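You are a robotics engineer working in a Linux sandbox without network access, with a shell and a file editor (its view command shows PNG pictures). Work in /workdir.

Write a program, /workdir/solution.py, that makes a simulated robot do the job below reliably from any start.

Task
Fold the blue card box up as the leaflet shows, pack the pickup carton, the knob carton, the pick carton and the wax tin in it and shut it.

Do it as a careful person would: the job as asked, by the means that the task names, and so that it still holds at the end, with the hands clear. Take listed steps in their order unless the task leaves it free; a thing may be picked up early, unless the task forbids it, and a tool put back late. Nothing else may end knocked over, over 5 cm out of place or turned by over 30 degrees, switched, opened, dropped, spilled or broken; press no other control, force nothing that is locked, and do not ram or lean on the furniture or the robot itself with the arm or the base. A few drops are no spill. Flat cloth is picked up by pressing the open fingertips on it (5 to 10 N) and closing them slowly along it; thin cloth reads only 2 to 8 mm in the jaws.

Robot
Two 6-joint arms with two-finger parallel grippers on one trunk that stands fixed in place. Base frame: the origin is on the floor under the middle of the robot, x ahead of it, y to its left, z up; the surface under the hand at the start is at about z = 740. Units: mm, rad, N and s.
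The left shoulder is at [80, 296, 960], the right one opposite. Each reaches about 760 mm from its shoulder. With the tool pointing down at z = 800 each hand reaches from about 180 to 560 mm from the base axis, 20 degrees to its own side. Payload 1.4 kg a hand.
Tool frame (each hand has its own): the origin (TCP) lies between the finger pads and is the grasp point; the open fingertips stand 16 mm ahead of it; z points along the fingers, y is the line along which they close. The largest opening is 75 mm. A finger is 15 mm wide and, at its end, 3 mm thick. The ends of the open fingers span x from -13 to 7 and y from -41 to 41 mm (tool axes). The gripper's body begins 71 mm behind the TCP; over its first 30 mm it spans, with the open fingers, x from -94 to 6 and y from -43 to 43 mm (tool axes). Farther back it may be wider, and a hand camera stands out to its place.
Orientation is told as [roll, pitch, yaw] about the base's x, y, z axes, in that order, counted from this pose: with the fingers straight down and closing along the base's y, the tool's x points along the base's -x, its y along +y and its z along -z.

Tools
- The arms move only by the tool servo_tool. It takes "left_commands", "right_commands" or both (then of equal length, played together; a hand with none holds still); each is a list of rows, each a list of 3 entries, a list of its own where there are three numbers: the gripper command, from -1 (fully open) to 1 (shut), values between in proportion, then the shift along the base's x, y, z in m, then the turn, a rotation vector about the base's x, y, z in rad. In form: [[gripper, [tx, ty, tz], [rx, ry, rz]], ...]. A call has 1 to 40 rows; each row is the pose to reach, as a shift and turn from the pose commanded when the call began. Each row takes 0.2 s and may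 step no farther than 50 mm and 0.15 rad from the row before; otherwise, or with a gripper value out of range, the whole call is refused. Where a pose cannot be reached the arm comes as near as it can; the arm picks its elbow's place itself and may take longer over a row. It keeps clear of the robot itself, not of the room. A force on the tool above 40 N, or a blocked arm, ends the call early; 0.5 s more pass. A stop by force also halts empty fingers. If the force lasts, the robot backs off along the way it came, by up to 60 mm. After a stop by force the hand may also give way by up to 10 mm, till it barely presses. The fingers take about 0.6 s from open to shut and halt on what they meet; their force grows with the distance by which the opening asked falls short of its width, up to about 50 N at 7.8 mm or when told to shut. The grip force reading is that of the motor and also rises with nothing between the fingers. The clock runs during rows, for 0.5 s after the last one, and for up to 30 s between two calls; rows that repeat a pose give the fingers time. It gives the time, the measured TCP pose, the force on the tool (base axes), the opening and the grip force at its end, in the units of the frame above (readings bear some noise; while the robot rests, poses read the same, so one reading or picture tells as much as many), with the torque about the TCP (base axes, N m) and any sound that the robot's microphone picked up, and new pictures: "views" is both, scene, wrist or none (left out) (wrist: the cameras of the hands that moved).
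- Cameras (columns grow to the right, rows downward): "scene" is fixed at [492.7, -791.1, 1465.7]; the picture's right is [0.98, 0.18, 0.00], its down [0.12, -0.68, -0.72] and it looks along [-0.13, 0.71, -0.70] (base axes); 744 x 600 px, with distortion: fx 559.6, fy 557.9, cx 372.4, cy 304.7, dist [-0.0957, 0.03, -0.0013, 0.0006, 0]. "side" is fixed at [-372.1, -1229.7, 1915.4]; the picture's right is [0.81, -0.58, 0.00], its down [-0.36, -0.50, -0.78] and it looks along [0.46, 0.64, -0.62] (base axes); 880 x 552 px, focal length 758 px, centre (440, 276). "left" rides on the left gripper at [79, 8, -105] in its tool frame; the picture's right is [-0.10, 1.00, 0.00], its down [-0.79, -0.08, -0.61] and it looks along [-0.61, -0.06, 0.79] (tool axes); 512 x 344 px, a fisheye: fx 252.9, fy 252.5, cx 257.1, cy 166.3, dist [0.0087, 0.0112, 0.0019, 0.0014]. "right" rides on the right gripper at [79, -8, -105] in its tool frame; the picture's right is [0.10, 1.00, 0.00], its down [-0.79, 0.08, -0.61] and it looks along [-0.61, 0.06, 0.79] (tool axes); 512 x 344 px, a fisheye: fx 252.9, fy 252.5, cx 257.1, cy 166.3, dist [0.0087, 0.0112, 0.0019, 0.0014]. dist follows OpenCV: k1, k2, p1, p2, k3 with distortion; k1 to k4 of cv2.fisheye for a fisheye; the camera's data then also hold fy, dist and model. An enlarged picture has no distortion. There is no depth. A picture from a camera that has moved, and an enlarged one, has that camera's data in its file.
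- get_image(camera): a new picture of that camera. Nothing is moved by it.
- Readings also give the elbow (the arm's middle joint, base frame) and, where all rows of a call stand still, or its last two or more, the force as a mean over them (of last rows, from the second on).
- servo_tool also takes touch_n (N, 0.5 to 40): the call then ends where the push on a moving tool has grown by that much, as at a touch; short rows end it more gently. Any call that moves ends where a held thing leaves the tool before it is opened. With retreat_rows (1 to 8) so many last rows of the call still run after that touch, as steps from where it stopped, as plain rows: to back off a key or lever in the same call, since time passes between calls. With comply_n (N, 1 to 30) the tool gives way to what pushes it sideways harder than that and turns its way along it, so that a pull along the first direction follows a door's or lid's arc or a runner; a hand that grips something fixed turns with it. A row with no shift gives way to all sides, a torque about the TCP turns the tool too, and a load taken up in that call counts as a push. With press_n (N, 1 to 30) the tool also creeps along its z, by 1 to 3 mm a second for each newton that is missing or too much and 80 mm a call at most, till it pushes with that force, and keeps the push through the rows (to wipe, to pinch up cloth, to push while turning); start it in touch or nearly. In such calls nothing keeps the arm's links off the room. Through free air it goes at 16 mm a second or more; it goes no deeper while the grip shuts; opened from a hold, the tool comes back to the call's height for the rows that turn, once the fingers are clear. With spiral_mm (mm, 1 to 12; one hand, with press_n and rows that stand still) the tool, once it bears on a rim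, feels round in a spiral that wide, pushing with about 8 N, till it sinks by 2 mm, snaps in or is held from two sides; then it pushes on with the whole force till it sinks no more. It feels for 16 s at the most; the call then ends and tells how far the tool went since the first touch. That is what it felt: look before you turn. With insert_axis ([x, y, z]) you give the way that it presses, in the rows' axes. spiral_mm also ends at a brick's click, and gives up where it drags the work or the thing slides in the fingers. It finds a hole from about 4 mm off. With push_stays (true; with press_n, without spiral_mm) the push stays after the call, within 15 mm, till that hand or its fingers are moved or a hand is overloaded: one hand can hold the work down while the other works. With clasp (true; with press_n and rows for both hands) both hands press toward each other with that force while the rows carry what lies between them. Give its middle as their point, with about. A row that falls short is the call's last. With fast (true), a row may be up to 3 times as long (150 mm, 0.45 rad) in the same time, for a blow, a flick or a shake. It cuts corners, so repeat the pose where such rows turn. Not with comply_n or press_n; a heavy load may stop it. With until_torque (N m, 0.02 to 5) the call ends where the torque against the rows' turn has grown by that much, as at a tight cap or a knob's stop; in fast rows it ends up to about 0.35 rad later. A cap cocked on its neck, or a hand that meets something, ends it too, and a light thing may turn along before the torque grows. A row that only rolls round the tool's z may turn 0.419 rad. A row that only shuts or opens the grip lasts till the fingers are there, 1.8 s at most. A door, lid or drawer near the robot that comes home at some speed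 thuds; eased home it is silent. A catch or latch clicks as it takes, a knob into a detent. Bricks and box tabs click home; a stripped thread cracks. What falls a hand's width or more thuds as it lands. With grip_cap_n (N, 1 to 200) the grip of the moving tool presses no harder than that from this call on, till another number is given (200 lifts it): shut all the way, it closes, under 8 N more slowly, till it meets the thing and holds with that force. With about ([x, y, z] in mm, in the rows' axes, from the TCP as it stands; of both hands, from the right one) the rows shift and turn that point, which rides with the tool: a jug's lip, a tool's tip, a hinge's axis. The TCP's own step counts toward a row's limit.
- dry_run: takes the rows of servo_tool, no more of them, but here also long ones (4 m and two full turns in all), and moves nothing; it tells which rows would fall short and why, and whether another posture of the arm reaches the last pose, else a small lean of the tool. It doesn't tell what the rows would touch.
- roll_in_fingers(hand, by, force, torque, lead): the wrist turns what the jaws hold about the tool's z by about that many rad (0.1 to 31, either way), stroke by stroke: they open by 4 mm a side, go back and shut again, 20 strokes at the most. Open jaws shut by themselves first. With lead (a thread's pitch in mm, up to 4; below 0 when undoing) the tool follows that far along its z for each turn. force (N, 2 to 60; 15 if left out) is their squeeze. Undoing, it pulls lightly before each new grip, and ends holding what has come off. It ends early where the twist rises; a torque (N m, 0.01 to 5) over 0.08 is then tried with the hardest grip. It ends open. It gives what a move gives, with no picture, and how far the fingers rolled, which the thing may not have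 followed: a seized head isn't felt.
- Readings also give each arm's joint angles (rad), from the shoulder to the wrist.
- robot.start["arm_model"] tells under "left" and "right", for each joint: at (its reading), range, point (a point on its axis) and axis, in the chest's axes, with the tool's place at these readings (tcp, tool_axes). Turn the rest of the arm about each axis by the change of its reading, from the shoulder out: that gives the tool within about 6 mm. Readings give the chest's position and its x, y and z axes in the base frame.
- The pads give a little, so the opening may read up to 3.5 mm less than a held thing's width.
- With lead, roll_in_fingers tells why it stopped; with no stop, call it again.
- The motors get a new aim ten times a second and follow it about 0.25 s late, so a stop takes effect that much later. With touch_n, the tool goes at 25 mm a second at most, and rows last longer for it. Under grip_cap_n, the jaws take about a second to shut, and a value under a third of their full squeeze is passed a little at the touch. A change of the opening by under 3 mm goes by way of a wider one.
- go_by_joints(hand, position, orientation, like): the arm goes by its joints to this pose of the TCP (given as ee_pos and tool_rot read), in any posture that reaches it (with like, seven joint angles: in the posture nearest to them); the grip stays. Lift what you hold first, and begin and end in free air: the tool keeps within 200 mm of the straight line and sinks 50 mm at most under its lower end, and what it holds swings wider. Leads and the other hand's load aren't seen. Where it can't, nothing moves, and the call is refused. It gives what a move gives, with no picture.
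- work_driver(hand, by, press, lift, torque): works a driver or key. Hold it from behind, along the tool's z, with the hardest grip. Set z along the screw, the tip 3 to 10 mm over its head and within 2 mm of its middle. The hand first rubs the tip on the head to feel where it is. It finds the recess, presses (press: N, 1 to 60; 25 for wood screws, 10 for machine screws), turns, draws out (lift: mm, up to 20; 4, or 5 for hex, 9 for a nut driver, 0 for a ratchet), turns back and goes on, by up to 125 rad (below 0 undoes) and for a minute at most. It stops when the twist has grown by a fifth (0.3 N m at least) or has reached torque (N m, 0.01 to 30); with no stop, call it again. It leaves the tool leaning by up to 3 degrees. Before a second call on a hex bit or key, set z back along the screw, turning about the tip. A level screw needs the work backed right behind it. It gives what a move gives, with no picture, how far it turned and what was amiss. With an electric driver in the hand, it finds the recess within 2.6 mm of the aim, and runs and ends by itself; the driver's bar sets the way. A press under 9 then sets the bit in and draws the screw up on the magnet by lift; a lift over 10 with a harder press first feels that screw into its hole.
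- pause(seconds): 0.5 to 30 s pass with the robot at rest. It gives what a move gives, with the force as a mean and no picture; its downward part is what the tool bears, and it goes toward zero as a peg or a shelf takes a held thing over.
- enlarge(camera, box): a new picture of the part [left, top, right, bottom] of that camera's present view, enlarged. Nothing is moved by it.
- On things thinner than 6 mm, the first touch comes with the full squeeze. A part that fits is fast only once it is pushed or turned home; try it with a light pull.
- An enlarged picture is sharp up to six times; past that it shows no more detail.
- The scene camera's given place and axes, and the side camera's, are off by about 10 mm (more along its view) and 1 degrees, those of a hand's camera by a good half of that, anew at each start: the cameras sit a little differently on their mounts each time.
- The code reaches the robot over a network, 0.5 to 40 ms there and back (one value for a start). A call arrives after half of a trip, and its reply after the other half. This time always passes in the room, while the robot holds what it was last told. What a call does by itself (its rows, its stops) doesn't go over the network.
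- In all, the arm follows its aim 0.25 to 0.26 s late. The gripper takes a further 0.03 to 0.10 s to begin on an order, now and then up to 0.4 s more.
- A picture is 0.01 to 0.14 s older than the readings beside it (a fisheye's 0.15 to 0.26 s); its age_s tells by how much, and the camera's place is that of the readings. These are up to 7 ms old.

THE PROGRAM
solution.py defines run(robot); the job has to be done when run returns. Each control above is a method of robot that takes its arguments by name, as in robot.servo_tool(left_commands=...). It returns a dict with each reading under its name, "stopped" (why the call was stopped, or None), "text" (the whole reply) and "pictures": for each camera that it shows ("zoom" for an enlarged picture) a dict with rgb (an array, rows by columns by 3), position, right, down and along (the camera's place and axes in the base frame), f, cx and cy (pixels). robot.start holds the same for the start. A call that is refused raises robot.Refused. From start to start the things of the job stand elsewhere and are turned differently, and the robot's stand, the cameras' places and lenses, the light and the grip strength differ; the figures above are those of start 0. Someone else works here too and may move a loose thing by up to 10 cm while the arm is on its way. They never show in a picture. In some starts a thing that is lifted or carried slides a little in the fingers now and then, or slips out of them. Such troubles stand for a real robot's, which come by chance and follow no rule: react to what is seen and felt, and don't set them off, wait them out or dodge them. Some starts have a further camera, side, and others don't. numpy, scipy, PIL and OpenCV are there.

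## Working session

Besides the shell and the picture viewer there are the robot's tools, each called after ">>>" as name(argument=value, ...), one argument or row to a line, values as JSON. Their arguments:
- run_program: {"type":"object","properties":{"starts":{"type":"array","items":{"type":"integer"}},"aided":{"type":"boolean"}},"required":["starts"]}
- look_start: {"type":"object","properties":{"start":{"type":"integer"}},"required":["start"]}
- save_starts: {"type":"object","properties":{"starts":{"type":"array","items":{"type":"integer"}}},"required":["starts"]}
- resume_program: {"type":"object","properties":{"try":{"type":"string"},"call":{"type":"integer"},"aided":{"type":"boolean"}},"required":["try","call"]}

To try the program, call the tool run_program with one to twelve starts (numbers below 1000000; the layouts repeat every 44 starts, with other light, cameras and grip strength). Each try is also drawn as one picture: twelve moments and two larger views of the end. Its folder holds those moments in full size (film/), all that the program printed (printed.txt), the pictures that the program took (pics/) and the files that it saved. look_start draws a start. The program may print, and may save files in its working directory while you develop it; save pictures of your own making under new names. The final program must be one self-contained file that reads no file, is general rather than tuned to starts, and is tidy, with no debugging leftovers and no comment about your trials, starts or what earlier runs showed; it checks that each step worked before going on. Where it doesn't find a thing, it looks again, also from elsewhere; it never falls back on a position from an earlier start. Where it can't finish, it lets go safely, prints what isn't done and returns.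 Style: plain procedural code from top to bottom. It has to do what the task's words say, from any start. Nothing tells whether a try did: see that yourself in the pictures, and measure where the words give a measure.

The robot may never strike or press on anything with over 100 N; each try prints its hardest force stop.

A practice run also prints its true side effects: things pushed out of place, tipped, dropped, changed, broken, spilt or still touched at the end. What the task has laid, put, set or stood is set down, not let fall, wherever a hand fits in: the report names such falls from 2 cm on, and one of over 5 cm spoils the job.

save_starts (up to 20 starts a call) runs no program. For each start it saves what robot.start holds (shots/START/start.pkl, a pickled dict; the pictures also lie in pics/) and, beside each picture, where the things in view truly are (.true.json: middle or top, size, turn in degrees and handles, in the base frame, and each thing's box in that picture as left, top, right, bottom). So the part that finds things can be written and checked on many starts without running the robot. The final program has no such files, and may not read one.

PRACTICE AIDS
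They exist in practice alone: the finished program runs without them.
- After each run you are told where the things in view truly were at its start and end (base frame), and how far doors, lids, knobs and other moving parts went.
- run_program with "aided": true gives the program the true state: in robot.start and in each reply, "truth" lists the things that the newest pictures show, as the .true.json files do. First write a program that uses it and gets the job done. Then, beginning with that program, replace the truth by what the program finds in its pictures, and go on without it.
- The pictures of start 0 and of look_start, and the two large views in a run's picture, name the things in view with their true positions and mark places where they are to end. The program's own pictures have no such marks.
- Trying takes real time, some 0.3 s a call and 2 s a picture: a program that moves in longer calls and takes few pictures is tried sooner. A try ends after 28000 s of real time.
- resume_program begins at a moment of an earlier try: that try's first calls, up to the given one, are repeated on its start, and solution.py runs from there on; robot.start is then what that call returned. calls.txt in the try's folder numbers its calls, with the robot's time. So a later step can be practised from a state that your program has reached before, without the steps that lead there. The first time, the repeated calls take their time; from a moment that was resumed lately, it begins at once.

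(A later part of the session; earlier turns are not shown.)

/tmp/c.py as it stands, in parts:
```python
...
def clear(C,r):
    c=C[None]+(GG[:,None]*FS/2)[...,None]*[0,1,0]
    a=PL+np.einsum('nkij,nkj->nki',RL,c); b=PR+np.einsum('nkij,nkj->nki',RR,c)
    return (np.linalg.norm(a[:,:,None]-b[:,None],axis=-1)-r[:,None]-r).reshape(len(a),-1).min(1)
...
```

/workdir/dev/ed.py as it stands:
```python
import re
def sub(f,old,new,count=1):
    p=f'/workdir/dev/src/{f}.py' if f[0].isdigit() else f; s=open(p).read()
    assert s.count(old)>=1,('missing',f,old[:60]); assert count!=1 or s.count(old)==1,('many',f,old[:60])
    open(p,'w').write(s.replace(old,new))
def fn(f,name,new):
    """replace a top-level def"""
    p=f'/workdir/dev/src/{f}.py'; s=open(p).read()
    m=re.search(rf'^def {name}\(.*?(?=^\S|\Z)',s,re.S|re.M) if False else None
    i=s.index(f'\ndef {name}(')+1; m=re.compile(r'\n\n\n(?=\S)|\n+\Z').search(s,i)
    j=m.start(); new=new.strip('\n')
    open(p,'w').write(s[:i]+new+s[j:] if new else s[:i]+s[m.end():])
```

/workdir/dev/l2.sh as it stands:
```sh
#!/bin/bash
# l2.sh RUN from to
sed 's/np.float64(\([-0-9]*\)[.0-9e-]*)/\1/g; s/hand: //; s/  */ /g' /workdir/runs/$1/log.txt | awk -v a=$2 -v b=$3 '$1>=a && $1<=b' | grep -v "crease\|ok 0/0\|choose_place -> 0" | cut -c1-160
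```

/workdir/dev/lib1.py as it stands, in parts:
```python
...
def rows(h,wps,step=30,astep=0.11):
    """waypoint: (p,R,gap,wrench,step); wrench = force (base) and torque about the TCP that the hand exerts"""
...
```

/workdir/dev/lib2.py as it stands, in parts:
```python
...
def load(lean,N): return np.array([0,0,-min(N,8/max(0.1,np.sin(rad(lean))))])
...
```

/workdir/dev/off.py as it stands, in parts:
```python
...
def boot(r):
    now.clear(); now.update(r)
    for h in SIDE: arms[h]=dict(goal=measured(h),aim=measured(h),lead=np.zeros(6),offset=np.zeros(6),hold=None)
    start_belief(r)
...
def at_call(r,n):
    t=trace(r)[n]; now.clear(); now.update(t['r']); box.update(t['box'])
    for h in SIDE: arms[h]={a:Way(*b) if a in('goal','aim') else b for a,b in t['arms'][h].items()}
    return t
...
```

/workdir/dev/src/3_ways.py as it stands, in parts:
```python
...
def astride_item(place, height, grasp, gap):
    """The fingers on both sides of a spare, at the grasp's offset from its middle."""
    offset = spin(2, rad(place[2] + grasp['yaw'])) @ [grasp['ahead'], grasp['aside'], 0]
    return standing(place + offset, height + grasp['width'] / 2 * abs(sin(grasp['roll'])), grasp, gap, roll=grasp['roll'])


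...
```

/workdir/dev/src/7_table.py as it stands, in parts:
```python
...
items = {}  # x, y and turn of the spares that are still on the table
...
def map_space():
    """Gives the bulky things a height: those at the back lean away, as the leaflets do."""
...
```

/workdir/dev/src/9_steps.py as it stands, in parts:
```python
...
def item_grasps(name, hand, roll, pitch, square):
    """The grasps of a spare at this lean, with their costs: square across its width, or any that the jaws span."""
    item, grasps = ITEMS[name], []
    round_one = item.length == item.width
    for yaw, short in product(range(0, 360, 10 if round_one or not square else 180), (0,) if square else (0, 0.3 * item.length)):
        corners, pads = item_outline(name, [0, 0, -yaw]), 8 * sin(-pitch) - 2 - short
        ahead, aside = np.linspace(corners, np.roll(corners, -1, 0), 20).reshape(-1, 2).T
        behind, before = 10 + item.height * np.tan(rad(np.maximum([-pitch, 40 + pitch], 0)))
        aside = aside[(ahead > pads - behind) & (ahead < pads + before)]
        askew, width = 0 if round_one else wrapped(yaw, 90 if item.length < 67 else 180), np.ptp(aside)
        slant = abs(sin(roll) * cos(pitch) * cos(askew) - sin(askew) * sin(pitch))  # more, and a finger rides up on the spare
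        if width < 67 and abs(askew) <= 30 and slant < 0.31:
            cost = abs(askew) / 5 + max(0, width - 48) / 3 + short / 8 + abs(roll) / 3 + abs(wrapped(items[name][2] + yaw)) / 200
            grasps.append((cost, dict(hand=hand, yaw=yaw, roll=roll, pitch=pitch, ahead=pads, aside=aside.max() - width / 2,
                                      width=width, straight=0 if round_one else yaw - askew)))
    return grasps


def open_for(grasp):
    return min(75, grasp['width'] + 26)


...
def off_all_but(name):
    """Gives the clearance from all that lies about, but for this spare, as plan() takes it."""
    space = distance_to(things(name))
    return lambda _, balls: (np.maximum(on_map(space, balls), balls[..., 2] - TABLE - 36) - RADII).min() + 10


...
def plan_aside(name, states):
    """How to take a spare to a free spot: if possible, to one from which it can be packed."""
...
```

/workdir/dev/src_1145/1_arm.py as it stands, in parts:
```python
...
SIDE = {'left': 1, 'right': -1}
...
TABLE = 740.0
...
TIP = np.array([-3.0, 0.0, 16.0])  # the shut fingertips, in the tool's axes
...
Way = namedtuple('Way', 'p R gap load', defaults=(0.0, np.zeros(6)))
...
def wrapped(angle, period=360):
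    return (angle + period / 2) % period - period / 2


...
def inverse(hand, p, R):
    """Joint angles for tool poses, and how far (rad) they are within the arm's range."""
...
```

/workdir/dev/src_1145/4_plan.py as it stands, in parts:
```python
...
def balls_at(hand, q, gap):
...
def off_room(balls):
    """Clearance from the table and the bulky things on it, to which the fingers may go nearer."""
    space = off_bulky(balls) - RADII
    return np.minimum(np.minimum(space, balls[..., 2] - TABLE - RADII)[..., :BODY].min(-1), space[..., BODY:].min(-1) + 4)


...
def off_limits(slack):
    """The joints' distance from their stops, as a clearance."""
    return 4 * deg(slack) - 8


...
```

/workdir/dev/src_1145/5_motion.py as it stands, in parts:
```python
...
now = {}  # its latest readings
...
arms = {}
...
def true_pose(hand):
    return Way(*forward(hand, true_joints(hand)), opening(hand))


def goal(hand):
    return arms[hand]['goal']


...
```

View /workdir/runs/111_start28/film.png

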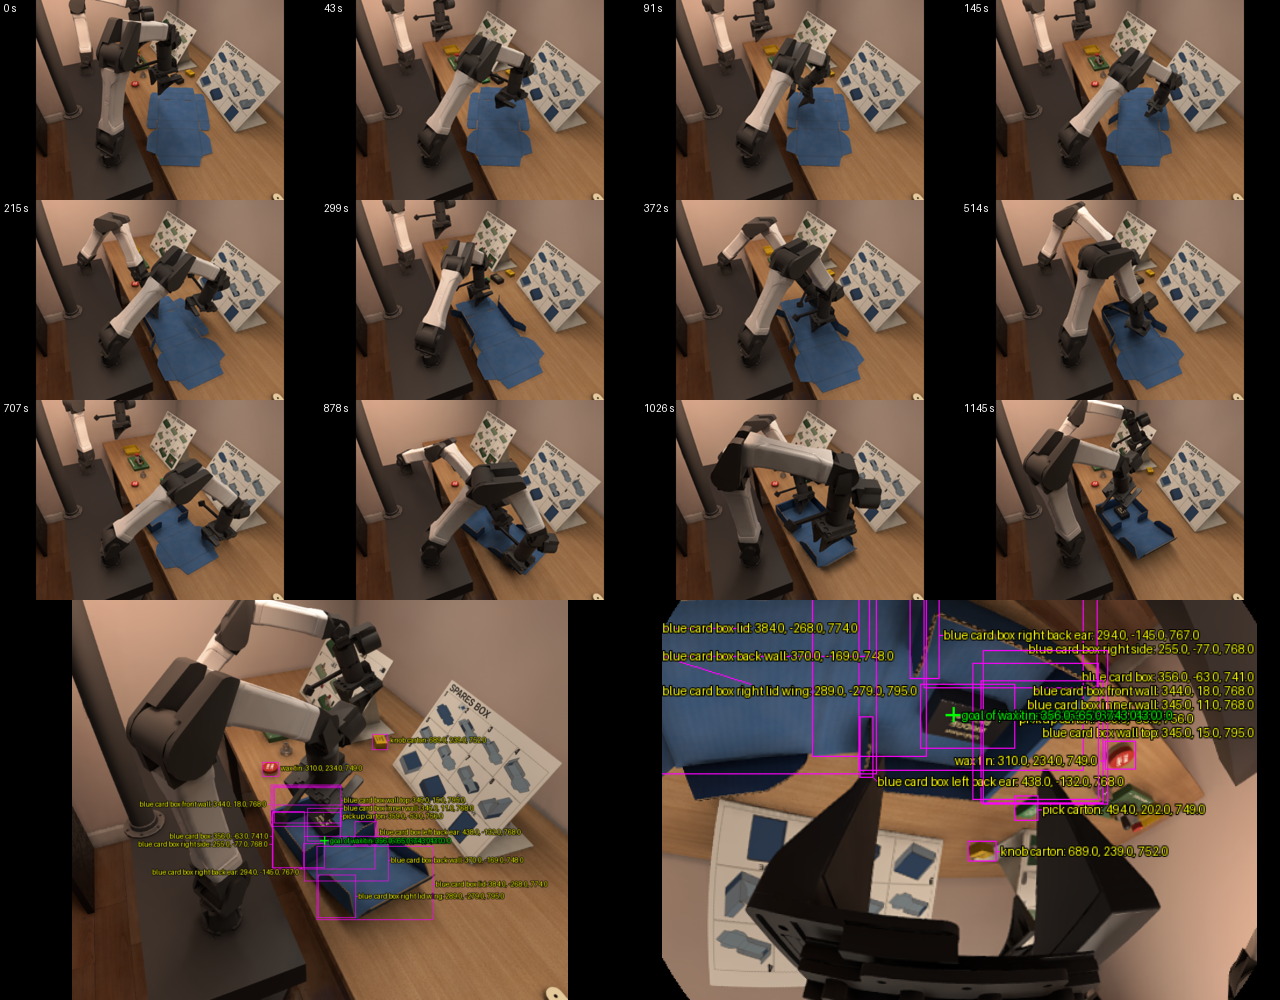

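```bash
cd /workdir/dev; ./l2.sh 111_start29 726 800 | cut -c1-170; cat > t25.py <<'E'
exec(open('off.py').read())
boot(pickle.load(open('/workdir/shots/0/start.pkl','rb')))
for r,a,b in (('111_start28',583,592),('111_start29',745,754)):
  for n in range(a,b):
    t=at_call(r,n)
    if 'left_commands' not in t['k']: continue
    g,m=goal('left'),true_pose('left')
    print(n,'goal',(g.p+g.R@TIP-[0,0,TABLE]).round(),f'g{g.gap:.0f}','tip',(m.p+m.R@TIP-[0,0,TABLE]).round(),'y',m.R[:,1].round(2)*10,f"gap {m.gap:.1f} ff {now['left_finger_force']:.1f}",now['left_wrist_force'])
E
python3 t25.py; grep -n "def standing" -A10 src/3_ways.py; grep -n "def sight" -A32 src/8_look.py;  grep -n "def view_of" -A22 src/8_look.py; grep -h -E "plan_aside" ../runs/1{02,03,04,06,11}_*/log.txt | grep -E "pitch: -(3|4|5)" | cut -c1-170
```

```text
 726 1352 look#113l ok 43/56 368 -66 8
 726 1352 item pickup carton 0.93 [375. -64. 98.] None
 726 1352 pack knob carton
 726 1352 put_aside knob carton
 726 1352 plan_aside -> P(7 {left, yaw: 290, roll: 0, pitch: -48, ahead: 3, aside: 0, width: 64, straight: 270.0} None) [544. 300. 105.] 2s
 726 1352 pick_up knob carton {left, yaw: 290, roll: 0, pitch: -48, ahead: 3, aside: 0, width: 64, straight: 270.0}
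 726 1352 sight knob carton
 728 1359 item knob carton 0.96 [701. 341. 75.] None
 736 1367 STOP stopped in row 6 (left hand): the held thing left the tool; the commanded pose is now the measured one
 740 1372 put_down {left, yaw: 290, roll: 0, pitch: -48, ahead: 3, aside: 0, width: 64, straight: 270.0} . 0
 740 1372 sight knob carton
 742 1375 item knob carton 0.94 [687. 344. 89.] None
 742 1375 put_aside knob carton
 742 1375 plan_aside -> P(15 {left, yaw: 280, roll: 0, pitch: -48, ahead: -12, aside: 1, width: 58, straight: 270.0} None) [544. 300. 105.] 1s
 742 1375 pick_up knob carton {left, yaw: 280, roll: 0, pitch: -48, ahead: -12, aside: 1, width: 58, straight: 270.0}
 742 1375 sight knob carton
 744 1379 item knob carton 0.96 [684. 340. 91.] None
 753 1390 !! Setback the fingers did not close on the knob carton
 753 1390 back_off
 759 1396 pack knob carton
 761 1399 look#117r ok 161/173 368 -65 8
 761 1399 put_aside knob carton
 761 1399 plan_aside -> P(16 {left, yaw: 270, roll: 0, pitch: -42, ahead: -13, aside: 0, width: 56, straight: 270.0} None) [544. 300. 105.] 0s
 761 1399 pick_up knob carton {left, yaw: 270, roll: 0, pitch: -42, ahead: -13, aside: 0, width: 56, straight: 270.0}
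 761 1399 sight knob carton
 763 1402 item knob carton 0.97 [710. 368. 52.] None
 763 1402 !! Setback the knob carton has been moved
 763 1402 back_off
 767 1407 pack knob carton
 769 1409 look#119r ok 135/155 370 -65 7
 769 1409 put_aside knob carton
 769 1409 plan_aside -> P(15 {left, yaw: 0, roll: -16, pitch: -48, ahead: -12, aside: 0, width: 36, straight: 0.0} None) [544. 300. 75.] 1s
 769 1409 pick_up knob carton {left, yaw: 0, roll: -16, pitch: -48, ahead: -12, aside: 0, width: 36, straight: 0.0}
 769 1409 sight knob carton
 771 1413 item knob carton 0.95 [710. 369. 55.] None
 779 1425 put_down {left, yaw: 0, roll: -16, pitch: -48, ahead: -12, aside: 0, width: 36, straight: 0.0} . 0
 787 1434 sight knob carton
 789 1440 look#121l ok 18/19 370 -64 7
 789 1440 item knob carton 0.96 [543. 296. 74.] None
 790 1443 pick_up knob carton {left, yaw: 0, roll: 0, pitch: -21, ahead: 0, aside: 0, width: 36, straight: 0.0}
 792 1446 item knob carton 0.96 [541. 296. 75.] None
 797 1453 put_down {left, yaw: 0, roll: 0, pitch: -21, ahead: 0, aside: 0, width: 36, straight: 0.0} . 3
 799 1461 look#123l ok 52/58 369 -64 7
583 goal [672. 219.  77.] g75 tip [671. 218.  79.] y [-3.6  9.3 -0. ] gap 74.6 ff 0.1 [4.7, -1.4, 1.8]
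584 goal [672. 219.  43.] g75 tip [671. 218.  44.] y [-3.6  9.3  0. ] gap 74.6 ff 0.0 [-4.5, 1.3, 2.6]
585 goal [672. 219.  43.] g75 tip [673. 219.  45.] y [-3.7  9.3 -0. ] gap 74.6 ff 0.0 [-0.7, -0.4, 2.0]
586 goal [672. 219.  43.] g75 tip [672. 219.  44.] y [-3.7  9.3 -0. ] gap 74.6 ff 0.1 [-0.2, 0.2, 2.3]
587 goal [672. 219.  15.] g75 tip [669. 220.  13.] y [-3.7  9.3  0. ] gap 74.6 ff 0.1 [-3.7, 0.3, 2.3]
588 goal [672. 219.  11.] g75 tip [669. 220.   7.] y [-3.7  9.3  0. ] gap 74.6 ff 0.1 [-2.9, -0.2, 2.3]
589 goal [672. 219.  11.] g0 tip [669. 219.   8.] y [-3.7  9.3  0. ] gap 0.0 ff 39.2 [-1.8, 0.9, 1.4]
590 goal [672. 219.  11.] g75 tip [669. 219.   8.] y [-3.7  9.3  0. ] gap 75.0 ff 0.1 [-2.5, 0.2, 1.7]
591 goal [672. 219.  77.] g75 tip [671. 219.  74.] y [-3.7  9.3  0. ] gap 75.0 ff 0.1 [-5.7, 1.8, -2.6]
745 goal [671. 339.  77.] g75 tip [670. 339.  80.] y [-1.9  9.8 -0. ] gap 75.0 ff 0.0 [-3.4, 0.6, 3.3]
746 goal [671. 339.  43.] g75 tip [670. 339.  45.] y [-1.9  9.8 -0. ] gap 75.0 ff 0.1 [1.6, -0.3, 2.0]
747 goal [671. 339.  43.] g75 tip [669. 339.  42.] y [-1.9  9.8 -0. ] gap 75.0 ff 0.2 [-1.1, 1.0, 2.4]
748 goal [671. 339.  43.] g75 tip [670. 339.  42.] y [-1.9  9.8  0. ] gap 75.0 ff 0.1 [1.3, 0.8, 1.3]
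749 goal [671. 339.  15.] g75 tip [671. 338.  16.] y [-1.9  9.8 -0. ] gap 75.0 ff 0.1 [-4.9, -0.6, 3.7]
750 goal [671. 339.  11.] g75 tip [670. 338.  10.] y [-1.9  9.8  0. ] gap 75.0 ff 0.0 [-1.9, 0.5, 2.5]
751 goal [671. 339.  11.] g0 tip [670. 338.   9.] y [-1.9  9.8  0. ] gap 0.0 ff 43.4 [-1.2, 0.1, 1.6]
752 goal [671. 339.  11.] g75 tip [670. 338.   9.] y [-1.9  9.8  0. ] gap 75.0 ff 0.1 [-1.8, 0.2, 2.4]
753 goal [671. 339.  77.] g75 tip [669. 338.  74.] y [-1.9  9.8  0. ] gap 75.0 ff 0.1 [-0.1, -0.2, -3.5]
197:def standing(place, height, grasp, gap, force=(0, 0, 0), roll=0):
198-    """The fingertips level but for a roll, their lowest corner this high over a place (x, y, turn)."""
199-    R = spin(2, rad(place[2] + grasp['yaw'])) @ spin(0, rad(roll)) @ spin(1, rad(grasp['pitch'])) @ DOWNWARD
200-    return fingertip(np.r_[place[:2], TABLE + height + 10 * abs(sin(grasp['pitch']))], R, gap, force)
201-
202-
203-def astride_item(place, height, grasp, gap):
204-    """The fingers on both sides of a spare, at the grasp's offset from its middle."""
205-    offset = spin(2, rad(place[2] + grasp['yaw'])) @ [grasp['ahead'], grasp['aside'], 0]
206-    return standing(place + offset, height + grasp['width'] / 2 * abs(sin(grasp['roll'])), grasp, gap, roll=grasp['roll'])
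207-
115:def sight(name):
116-    """Finds a spare afresh: where it was last seen, or else anywhere on the table."""
117-    last = [(*items[name][:2], height, yaw) for height, yaw in ((235, 0), (290, -45))] if name in items else []
118-    for view in last + [(x, y, 290, yaw) for yaw in (25, -35) for y in (150, -50, 320) for x in (300, 560)]:
119-        travel('left', view_of('left', *view))
120-        rating, place = find_item(look('left')[0], name)
121-        if rating > 0.7:
122-            items[name] = place
123-            return
124-    raise Failure(f'the {name} cannot be found')
125-
126-
127-def survey():
128-    """Finds the box, calibrates both arms on it, and maps the table."""
129-    shots = []
130-    for hand, places in (('right', ((330, -500), (540, -350), (340, -190), (250, -300), (430, -100))),
131-                         ('left', ((290, 200), (590, 170), (440, 0), (250, 50), (380, 320)))):
132-        park(OTHER[hand])
133-        for count, (x, y) in enumerate(places, 1):
134-            travel(hand, view_of(hand, x, y, 340, 0))
135-            shots.append(take_shot(hand))
136-            if count >= 3 and calibrate_mount(shots[-count:]):
137-                break
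138-    shots = sorted(map(masked, shots), key=lambda shot: -np.count_nonzero((shot.blue > 0.5) & shot.seen))
139-    for shot in shots:
140-        study(shot)
141-    inspect()
142-    for hand in ('left', 'right'):
143-        park(OTHER[hand])
144-        for _ in range(3):
145-            travel(*best_view([hand], [over_floor(box, 0, v, 0) for v in (100, -50, -220)], OFFSETS[hand]))
146-            shots.append(look(hand)[0])
147-    for hand in SIDE:
105:def view_of(hand, x, y, height, yaw):
106-    """A reachable pose that shows this place of the table past the robot's stand."""
107-    def rating(view):
108-        passing = x + ((view.p + view.R @ lenses[hand]['at'])[0] - x) * (PLATE[1, 2] - TABLE) / height
109-        balls, least = sweep(hand, [view])
110-        return min(least, 12, passing - PLATE[1, 0] - 20, off_panels(balls, [box])[0] - 8)
111-    return max((viewpoint(np.array([x, y, TABLE]), height, yaw * share, pitch)
112-                for share in (1, 0.5, 0) for pitch in (0, -12, 10, 22, -24, -36)), key=rating)
113-
114-
115-def sight(name):
116-    """Finds a spare afresh: where it was last seen, or else anywhere on the table."""
117-    last = [(*items[name][:2], height, yaw) for height, yaw in ((235, 0), (290, -45))] if name in items else []
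118-    for view in last + [(x, y, 290, yaw) for yaw in (25, -35) for y in (150, -50, 320) for x in (300, 560)]:
119-        travel('left', view_of('left', *view))
120-        rating, place = find_item(look('left')[0], name)
121-        if rating > 0.7:
122-            items[name] = place
123-            return
124-    raise Failure(f'the {name} cannot be found')
125-
126-
127-def survey():
 506   924    plan_aside -> P(1 {hand: left, yaw: 200, roll: 0, pitch: -52, ahead: np.float64(4.304086028853776), aside: np.float64(3.6902173358822132), width: np.float64
 911  1561    plan_aside -> P(13 {hand: left, yaw: 340, roll: 0, pitch: -42, ahead: np.float64(-21.246955149129132), aside: np.float64(-8.11847813894087), width: np.float
 929  1584    plan_aside -> P(17 {hand: left, yaw: 350, roll: 0, pitch: -42, ahead: np.float64(-21.246955149129132), aside: np.float64(-4.4965738637963), width: np.float6
 937  1594    plan_aside -> P(7 {hand: left, yaw: 340, roll: 0, pitch: -52, ahead: np.float64(-20.29591397114622), aside: np.float64(-8.11847813894087), width: np.float64
1013  1699    plan_aside -> P(14 {hand: left, yaw: 0, roll: 0, pitch: -42, ahead: np.float64(-10.746955149129134), aside: np.float64(0.0), width: np.float64(46.2859643915
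 599  1094    plan_aside -> P(9 {hand: left, yaw: 350, roll: -16, pitch: -52, ahead: np.float64(-20.29591397114622), aside: np.float64(-4.121859375146613), width: np.floa
 466   908    plan_aside -> P(18 {hand: left, yaw: 190, roll: 0, pitch: -34, ahead: np.float64(2.4735432277659752), aside: np.float64(0.7494289772993845), width: np.float
 645  1175    plan_aside -> P(9 {hand: left, yaw: 190, roll: 16, pitch: -52, ahead: np.float64(-20.29591397114622), aside: np.float64(4.121859375146613), width: np.float6
 677  1221    plan_aside -> P(19 {hand: left, yaw: 0, roll: 0, pitch: -42, ahead: np.float64(-21.246955149129132), aside: np.float64(0.0), width: np.float64(46.0), straig
 542  1044    plan_aside -> P(11 {hand: left, yaw: 180, roll: 0, pitch: -34, ahead: np.float64(2.4735432277659752), aside: np.float64(0.0), width: np.float64(46.0), strai
 580  1110    plan_aside -> P(14 {hand: left, yaw: 280, roll: 0, pitch: -48, ahead: np.float64(-12.854841396180847), aside: np.float64(1.4805791990548762), width: np.floa
 599  1135    plan_aside -> P(12 {hand: left, yaw: 290, roll: 0, pitch: -48, ahead: np.float64(-12.854841396180847), aside: np.float64(1.9441144989038008), width: np.floa
 726  1352    plan_aside -> P(7 {hand: left, yaw: 290, roll: 0, pitch: -48, ahead: np.float64(3.945158603819154), aside: np.float64(0.0), width: np.float64(64.93551192373
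 742  1375    plan_aside -> P(15 {hand: left, yaw: 280, roll: 0, pitch: -48, ahead: np.float64(-12.854841396180847), aside: np.float64(1.4805791990548762), width: np.floa
 761  1399    plan_aside -> P(16 {hand: left, yaw: 270, roll: 0, pitch: -42, ahead: np.float64(-13.446955149129135), aside: np.float64(0.0), width: np.float64(56.0), stra
 769  1409    plan_aside -> P(15 {hand: left, yaw: 0, roll: -16, pitch: -48, ahead: np.float64(-12.854841396180847), aside: np.float64(0.0), width: np.float64(36.0), stra
```

```bash
cd /workdir/dev; sed -i "s/(('111_start28',583,592),('111_start29',745,754))/(('111_start29',729,739),)/" t25.py; python3 t25.py; grep -l "turn_item" ../runs/*/log.txt; cat > t26.py <<'E'
exec(open('off.py').read())
boot(pickle.load(open('/workdir/shots/0/start.pkl','rb')))
for r,name,places in (('111_start28','knob carton',((684,222,102),(699,249,75))),('111_start29','knob carton',((701,341,75),(684,340,91),(710,368,52)))):
  S=pickle.load(open(f'/workdir/runs/{r}/state7.pkl','rb')); items.clear()
  for a,b in ((belief,'belief'),(box,'box'),(items,'items'),(room,'room')): a.update(S[b])
  for h in SIDE: arms[h]={a:Way(*b) if a in('goal','aim') else b for a,b in S['arms'][h].items()}
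  map_space(); items.pop('pickup carton')
  for p in places:
    items[name]=np.array(p,float); off=off_all_but(name); rows=[]
    for roll,pitch in product((0,16,-16),(-34,-42,-48,-52,-56)):
      for cost,g in item_grasps(name,'left',roll,pitch,False):
        way=[astride_item(items[name],h,g,open_for(g)) for h in (4,85)]
        q,slack=inverse('left',np.array([w.p for w in way]),np.array([w.R for w in way]))
        L=off_limits(slack).min()
        if L>-12:
          balls=balls_at('left',q,np.array([w.gap for w in way]))
          rows.append((g['yaw'],roll,pitch,round(g['ahead']),round(g['width']),'L%.0f'%L,'R%.0f'%off_room(balls).min(),'T%.0f'%off(g,balls),'c%.0f'%cost))
    print(r,p); [print('   ',*x) for x in rows[:22]]
    b,e=plan_aside(name,()); print('  ->',round(b.score),b.grasp and [v if isinstance(v,str) else round(v) for k,v in b.grasp.items()],e)
E
python3 t26.py
```

```text
729 goal [705. 341.  77.] g75 tip [703. 341.  79.] y [-0.9 10.   0. ] gap 74.6 ff 0.1 [-12.7, -0.5, 1.6]
730 goal [705. 341.  43.] g75 tip [705. 340.  46.] y [-0.9 10.   0. ] gap 74.6 ff 0.0 [0.8, 0.1, 2.7]
731 goal [705. 341.  43.] g75 tip [703. 340.  41.] y [-0.9 10.  -0. ] gap 74.6 ff 0.0 [-6.1, -0.4, 1.1]
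732 goal [705. 341.  43.] g75 tip [704. 340.  41.] y [-0.9 10.  -0. ] gap 74.6 ff 0.0 [-8.2, -0.5, 1.2]
733 goal [705. 341.  15.] g75 tip [707. 340.  21.] y [-0.9 10.  -0. ] gap 74.6 ff 0.1 [-2.0, -0.4, 2.4]
734 goal [705. 341.  11.] g75 tip [704. 340.  12.] y [-0.9 10.  -0. ] gap 74.6 ff 0.0 [-4.8, -0.2, 1.2]
735 goal [705. 341.  11.] g0 tip [705. 340.  12.] y [-0.9 10.  -0.1] gap 55.2 ff 56.9 [1.8, -0.1, 2.0]
736 goal [705. 341.  92.] g0 tip [703. 340.  87.] y [-0.9 10.  -0.1] gap 0.0 ff 39.9 [0.1, -0.1, 0.3]
../runs/100_start3/log.txt
../runs/100_start47/log.txt
../runs/101_start3/log.txt
../runs/101_start47/log.txt
../runs/103_start3/log.txt
../runs/104_start20/log.txt
../runs/111_start28/log.txt
111_start28 (684, 222, 102)
    240 0 -34 -14 61 L-5 R-17 T7 c13
    250 0 -34 -14 61 L-1 R3 T7 c10
    260 0 -34 -14 59 L-5 R6 T7 c8
    250 0 -42 3 65 L27 R-3 T6 c10
    250 0 -42 -13 60 L54 R2 T7 c10
    260 0 -42 3 61 L24 R4 T7 c6
    260 0 -42 -13 58 L50 R6 T7 c8
    270 0 -42 3 56 L14 R4 T7 c3
    270 0 -42 -13 56 L39 R7 T11 c5
    280 0 -42 3 61 L-4 R4 T7 c7
    280 0 -42 -13 58 L20 R11 T14 c8
    290 0 -42 -13 60 L-7 R17 T21 c10
    250 0 -48 4 65 L65 R-4 T6 c10
    250 0 -48 -13 61 L91 R3 T7 c10
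    260 0 -48 4 61 L62 R5 T-2 c6
    260 0 -48 -13 58 L87 R8 T-2 c8
    270 0 -48 4 56 L51 R6 T-2 c3
    270 0 -48 -13 56 L75 R12 T-2 c5
    280 0 -48 4 61 L32 R9 T7 c7
    280 0 -48 -13 58 L54 R18 T16 c8
    290 0 -48 4 65 L3 R15 T11 c10
    290 0 -48 -13 61 L24 R24 T23 c11
  -> 12 ['left', 290, 0, -48, -13, 2, 61, 270] [528. 292.  75.]
111_start28 (699, 249, 75)
    250 0 -42 -13 60 L-2 R-47 T6 c10
    260 0 -42 3 61 L-8 R-46 T6 c7
    260 0 -42 -13 58 L18 R-42 T6 c8
    270 0 -42 3 56 L3 R-39 T6 c3
    270 0 -42 -13 56 L30 R-36 T6 c5
    280 0 -42 3 61 L7 R-32 T6 c6
    280 0 -42 -13 58 L35 R-32 T6 c8
    290 0 -42 3 65 L4 R-31 T6 c10
    290 0 -42 -13 60 L32 R-32 T6 c10
    250 0 -48 4 65 L8 R-51 T6 c10
    250 0 -48 -13 61 L32 R-48 T6 c11
    260 0 -48 4 61 L29 R-46 T6 c7
    260 0 -48 -13 58 L55 R-43 T6 c8
    270 0 -48 4 56 L42 R-38 T6 c3
    270 0 -48 -13 56 L68 R-36 T6 c5
    280 0 -48 4 61 L46 R-32 T6 c6
    280 0 -48 -13 58 L73 R-32 T6 c8
    290 0 -48 4 65 L43 R-30 T6 c10
    290 0 -48 -13 61 L69 R-26 T6 c10
    250 0 -52 4 65 L30 R-53 T5 c10
    250 0 -52 -12 61 L53 R-49 T5 c11
    260 0 -52 4 61 L52 R-46 T5 c7
  -> -99 None None
111_start29 (701, 341, 75)
    260 0 -42 -13 58 L-1 R-9 T12 c8
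    270 0 -42 3 56 L-8 R3 T14 c3
    270 0 -42 -13 56 L18 R4 T14 c5
    280 0 -42 3 61 L2 R11 T14 c6
    280 0 -42 -13 58 L29 R12 T14 c8
    290 0 -42 3 65 L5 R13 T25 c10
    290 0 -42 -13 60 L33 R13 T24 c10
    250 0 -48 -13 61 L4 R-21 T7 c11
    260 0 -48 4 61 L11 R-8 T-2 c7
    260 0 -48 -13 58 L34 R-13 T-2 c8
    270 0 -48 4 56 L30 R2 T-2 c3
    270 0 -48 -13 56 L55 R6 T-2 c5
    280 0 -48 4 61 L41 R11 T11 c6
    280 0 -48 -13 58 L67 R12 T2 c8
    290 0 -48 4 65 L44 R14 T25 c10
    290 0 -48 -13 61 L71 R18 T25 c10
    250 0 -52 4 65 L3 R-17 T13 c10
    250 0 -52 -12 61 L24 R-22 T7 c11
    260 0 -52 4 61 L33 R-10 T-4 c7
    260 0 -52 -12 58 L56 R-8 T-5 c8
    270 0 -52 4 56 L53 R1 T-3 c3
    270 0 -52 -12 56 L77 R5 T-5 c5
  -> 13 ['left', 270, 16, -42, 3, 0, 56, 270] [544. 300. 105.]
111_start29 (684, 340, 91)
    250 0 -34 -14 61 L-12 R11 T18 c11
    260 0 -34 -14 59 L-0 R16 T23 c8
    270 0 -34 -14 56 L4 R15 T25 c5
    280 0 -34 -14 59 L3 R15 T32 c8
    290 0 -34 -14 61 L-5 R20 T34 c11
    250 0 -42 3 65 L14 R5 T14 c10
    250 0 -42 -13 60 L40 R11 T14 c10
    260 0 -42 3 61 L27 R14 T14 c7
    260 0 -42 -13 58 L54 R17 T14 c8
    270 0 -42 3 56 L33 R14 T22 c3
    270 0 -42 -13 56 L59 R20 T24 c5
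    280 0 -42 3 61 L31 R15 T28 c7
    280 0 -42 -13 58 L58 R25 T33 c8
    290 0 -42 3 65 L22 R20 T31 c10
    290 0 -42 -13 60 L49 R32 T36 c10
    250 0 -48 4 65 L51 R4 T-2 c10
    250 0 -48 -13 61 L75 R11 T-2 c11
    260 0 -48 4 61 L65 R15 T-2 c7
    260 0 -48 -13 58 L90 R20 T7 c8
    270 0 -48 4 56 L71 R17 T22 c3
    270 0 -48 -13 56 L96 R24 T25 c5
    280 0 -48 4 61 L69 R22 T29 c7
  -> 15 ['left', 270, 0, -42, -13, 0, 56, 270] [544. 300. 105.]
111_start29 (710, 368, 52)
    280 0 -48 -13 58 L-3 R-32 T6 c8
    290 0 -48 4 65 L2 R-27 T3 c10
    290 0 -48 -13 61 L25 R-25 T0 c11
    340 0 -48 4 50 L-3 R1 T9 c5
    340 0 -48 -13 44 L17 R18 T21 c6
    350 0 -48 -13 40 L-11 R24 T27 c4
    280 0 -52 4 61 L-0 R-33 T5 c7
    280 0 -52 -12 58 L18 R-31 T5 c8
    290 0 -52 4 65 L26 R-27 T3 c10
    290 0 -52 -12 61 L47 R-26 T0 c11
    340 0 -52 4 50 L20 R6 T9 c5
    340 0 -52 -12 44 L40 R13 T22 c6
    350 0 -52 4 43 L-8 R13 T12 c2
    350 0 -52 -12 40 L10 R13 T28 c4
    0 0 -56 -12 36 L-12 R2 T35 c2
    270 0 -56 -12 56 L-1 R-42 T4 c5
    280 0 -56 5 61 L20 R-35 T4 c7
    280 0 -56 -12 58 L38 R-31 T4 c8
    290 0 -56 5 65 L47 R-28 T3 c10
    290 0 -56 -12 61 L68 R-26 T-0 c11
    340 0 -56 5 51 L41 R2 T8 c5
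    340 0 -56 -12 44 L60 R2 T23 c6
  -> 15 ['left', 0, -16, -48, -13, 0, 36, 0] [544. 300.  75.]
```

```bash
cd /workdir/dev; cat > /tmp/e.py <<'E'
exec(open('ed.py').read())
sub('9_steps',"""    for yaw, short in product(range(0, 360, 10 if round_one or not square else 180), (0,) if square else (0, 0.3 * item.length)):
        corners, pads""","""    for yaw, near_end in product(range(0, 360, 10 if round_one or not square else 180), (0,) if square else (0, 1)):
        short = near_end * (3 if round_one or abs(wrapped(yaw, 180)) > 45 else 0.3 * item.length)
        corners, pads""")
E
python3 /tmp/e.py; python3 t26.py | grep -E "^111|->"; for r in "30 412 613" "31 301 483" "29 488 679"; do set -- $r; echo "=== $1"; ./l2.sh 111_start$1 $2 $3 | grep -v -E "hold_down|back_off|ok [0-9/]+ [-0-9]+ [-0-9]+ [-0-9]+$" | cut -c1-130; done
```

```text
111_start28 (684, 222, 102)
  -> 7 ['left', 290, 0, -52, 1, 0, 65, 270] [528. 292. 105.]
111_start28 (699, 249, 75)
  -> -99 None None
111_start29 (701, 341, 75)
  -> 13 ['left', 270, 16, -42, 3, 0, 56, 270] [544. 300. 105.]
111_start29 (684, 340, 91)
  -> 16 ['left', 280, 0, -48, 4, 0, 61, 270] [544. 300. 105.]
111_start29 (710, 368, 52)
  -> 15 ['left', 0, -16, -48, -13, 0, 36, 0] [544. 300.  75.]
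=== 30
 412 784 look#66r ok 108/114 384 -63 8 S-=90 BE-=98
 412 784 == 5 the wings and the flap cpu 121
 412 784 fold wing+ 89 164 170 (368 -60 8)
 412 784 move_box (368 -60 8)
 422 806 make_room -> P(15 {right, flip: 1, along: 0, pitch: 3} None) 7s
 422 806 lift wing+ right {right, flip: 1, along: 0, pitch: 3}
 440 832 look#70r ok 27/28 368 -63 8 W+=19?
 442 839 look#71r ok 109/114 368 -63 8 W+=17
 442 839 bend wing+ 164 (368 -60 8)
 442 839 make_room -> P(12 {right, flip: -1, along: 15, pitch: 0} (-60, -185)) 2s
 461 871 overbend 6 calls 6N true None
 465 880 look#74r ok 98/104 368 -66 8 W+=98
 465 880 fold wing- 89 164 170 (368 -60 8)
 465 880 make_room -> P(13 {right, flip: -1, along: 0, pitch: 3} None) 4s
 466 880 TEXT ched as far as the arm can: row 2 (row 2: the arm would meet the other arm; short by 16.0 mm and 0.0
 468 887 !! Setback the arm fell short
 471 890 TEXT ched as far as the arm can: row 1 (row 1: the arm would meet the other arm; short by 8.0 mm and 0.0 
 475 893 TEXT ched as far as the arm can: row 1 (row 1: the arm would meet the other arm; short by 6.0 mm and 0.0 
 480 896 TEXT ched as far as the arm can: row 1 (row 1: the arm would meet the other arm; short by 32.0 mm and 0.0
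 482 899 !! Setback the arm fell short
 485 902 TEXT ched as far as the arm can: row 1 (row 1: the arm would meet the other arm; short by 16.0 mm and 0.0
 488 904 TEXT ched as far as the arm can: row 1 (row 1: the arm would meet the other arm; short by 14.0 mm and 0.0
 495 918 move_box (353 -85 18)
 498 934 look#76r BAD 26/78 368 -56 8
 498 934 look#77r BAD 26/78 368 -56 8 BE+=84? W+=99? BE-=99?
 510 950 make_room -> P(10 {right, flip: -1, along: 0, pitch: -3} None) 9s
 510 950 lift wing- right {right, flip: -1, along: 0, pitch: -3}
 530 978 look#82r ok 32/35 353 -88 18 W-=26?
 532 986 look#83r ok 119/127 352 -91 18 W-=19
 532 986 bend wing- 164 (368 -60 8)
 532 986 make_room -> P(9 {right, flip: -1, along: -15, pitch: -22} (0, -155)) 1s
 550 1016 overbend 6 calls 6N true None
 554 1024 look#86r ok 81/85 350 -94 22 W-=52
 554 1024 bend wing- 164 (368 -60 8)
 554 1024 make_room -> P(9 {right, flip: -1, along: -15, pitch: -22} (0, -155)) 1s
 569 1044 overbend 6 calls 6N true None
 573 1052 look#89r ok 96/99 347 -94 23 W-=99
 573 1052 fold flap 52 103 115 (368 -60 8)
 573 1052 make_room -> P(11 {right, flip: -1, along: 0, pitch: 3} None) 2s
 574 1060 lift flap right {right, flip: -1, along: 0, pitch: 3}
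 594 1092 look#91r ok 46/47 348 -92 23 FL=20
 594 1092 bend flap 103 (368 -60 8)
 594 1092 make_room -> P(9 {right, flip: -1, along: 0, pitch: 0} (0, -155)) 2s
 609 1118 overbend 3 calls 4N true None
 613 1128 look#94r ok 73/77 348 -96 23 FL=56
 613 1128 == 6 the back wall cpu 158
 613 1128 swing_back
 613 1128 move_box (368 -60 8)
=== 31
 301 577 look#48r ok 118/121 383 -62 8 S-=90 BE-=98
 301 577 == 5 the wings and the flap cpu 54
 301 577 fold wing+ 89 164 170 (368 -60 8)
 301 577 move_box (368 -60 8)
 314 600 make_room -> P(15 {right, flip: 1, along: 0, pitch: 3} None) 5s
 314 600 lift wing+ right {right, flip: 1, along: 0, pitch: 3}
 334 628 look#52r ok 32/33 370 -62 8 W+=1?
 336 633 look#53r ok 120/121 371 -62 8 W+=-1
 336 633 make_room -> P(15 {right, flip: 1, along: 0, pitch: 3} None) 2s
 336 633 lift wing+ right {right, flip: 1, along: 0, pitch: -3}
 356 661 look#55r ok 32/36 372 -63 8 W+=12?
 358 667 look#56r ok 108/114 371 -63 8 W+=11
 358 667 bend wing+ 164 (368 -60 8)
 358 667 make_room -> P(12 {right, flip: -1, along: 15, pitch: 0} (-60, -155)) 2s
 377 700 overbend 7 calls 5N true None
 381 709 look#59r ok 89/105 373 -64 7 W+=91
 381 709 fold wing- 89 164 170 (368 -60 8)
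 381 709 make_room -> P(12 {right, flip: 1, along: 0, pitch: 3} None) 4s
 382 719 lift wing- right {right, flip: 1, along: 0, pitch: 3}
 400 745 look#61r BAD 0/30 374 -66 7 W-=17?
 402 751 look#62r ok 92/93 372 -67 6 W-=20
 402 751 bend wing- 164 (368 -60 8)
 402 751 make_room -> P(10 {right, flip: -1, along: 0, pitch: 0} (30, -155)) 4s
 422 786 overbend 6 calls 6N true None
 426 795 look#65r ok 84/88 374 -69 8 W-=96
 426 795 fold flap 52 103 115 (368 -60 8)
 426 795 make_room -> P(19 {right, flip: -1, along: 0, pitch: 3} None) 1s
 427 802 lift flap right {right, flip: -1, along: 0, pitch: 3}
 447 831 look#67r ok 58/62 373 -72 8 FL=20
 447 831 bend flap 103 (368 -60 8)
 447 831 make_room -> P(17 {right, flip: -1, along: 0, pitch: 0} (0, -155)) 1s
 454 845 STOP stopped in row 9 (left hand): the arm was blocked (hand on something outside); the commanded pose is now the measure
 456 850 !! Setback stopped in row 9 (left hand): the arm was blocked (hand on something outside); the commanded pose is now the m
 461 856 bend flap 103 (368 -60 8)
 463 860 make_room -> P(17 {right, flip: -1, along: 0, pitch: 0} (0, -155)) 2s
 479 882 overbend 5 calls 5N true None
 483 892 look#72r ok 89/100 373 -73 8 FL=57
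 483 892 == 6 the back wall cpu 82
 483 892 swing_back
 483 892 make_room -> P(11 None None) 0s
=== 29
 488 920 look#80r ok 108/110 385 -63 8 S-=91 BE-=99
 488 920 == 5 the wings and the flap cpu 150
 488 920 fold wing+ 89 164 170 (368 -60 8)
 488 920 move_box (368 -60 8)
 499 942 make_room -> P(16 {right, flip: 1, along: 0, pitch: 3} None) 5s
 499 942 lift wing+ right {right, flip: 1, along: 0, pitch: 3}
 519 971 look#84r ok 29/31 367 -62 7 W+=15?
 521 977 look#85r ok 142/151 367 -61 7 W+=15
 521 977 bend wing+ 164 (368 -60 8)
 521 977 make_room -> P(17 {right, flip: 1, along: 0, pitch: 0} (0, -155)) 1s
 539 1007 overbend 6 calls 6N true None
 543 1016 look#88r ok 72/83 364 -63 7 W+=97
 543 1016 fold wing- 89 164 170 (368 -60 8)
 543 1016 choose_place -> 1 (398 -60 18) 9s
 543 1016 move_box (398 -60 18)
 556 1048 make_room -> P(11 {right, flip: 1, along: 0, pitch: 3} None) 11s
 556 1048 lift wing- right {right, flip: 1, along: 0, pitch: 3}
 577 1080 look#92r ok 29/29 400 -65 17 W-=1
 577 1080 make_room -> P(11 {right, flip: 1, along: 0, pitch: 3} None) 2s
 577 1080 lift wing- right {right, flip: 1, along: 0, pitch: -3}
 595 1108 look#94r ok 41/43 398 -65 17 W-=17
 595 1108 bend wing- 164 (368 -60 8)
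 595 1108 make_room -> P(9 {right, flip: -1, along: 0, pitch: -12} (30, -155)) 2s
 603 1130 look#96r ok 77/77 399 -64 17 W-=19
 619 1145 overbend 11 calls 10N true None
 623 1154 look#97r ok 75/75 399 -66 20 W-=60
 623 1154 bend wing- 164 (368 -60 8)
 623 1154 make_room -> P(11 {right, flip: -1, along: -15, pitch: -12} (0, -155)) 1s
 638 1181 overbend 4 calls 5N true None
 642 1190 look#100r ok 76/93 399 -68 20 W-=93
 642 1190 fold flap 52 103 115 (368 -60 8)
 642 1190 make_room -> P(13 {right, flip: -1, along: 0, pitch: 3} None) 2s
 643 1199 lift flap right {right, flip: -1, along: 0, pitch: 3}
 661 1229 look#102r ok 41/43 399 -68 20 FL=21
 661 1229 bend flap 103 (368 -60 8)
 661 1229 make_room -> P(11 {right, flip: -1, along: 0, pitch: 12} (30, -155)) 2s
 675 1255 overbend 3 calls 4N true None
 679 1264 look#105r ok 46/48 400 -70 20 FL=56
 679 1264 == 6 the back wall cpu 183
 679 1264 swing_back
 679 1264 move_box (368 -60 8)
```

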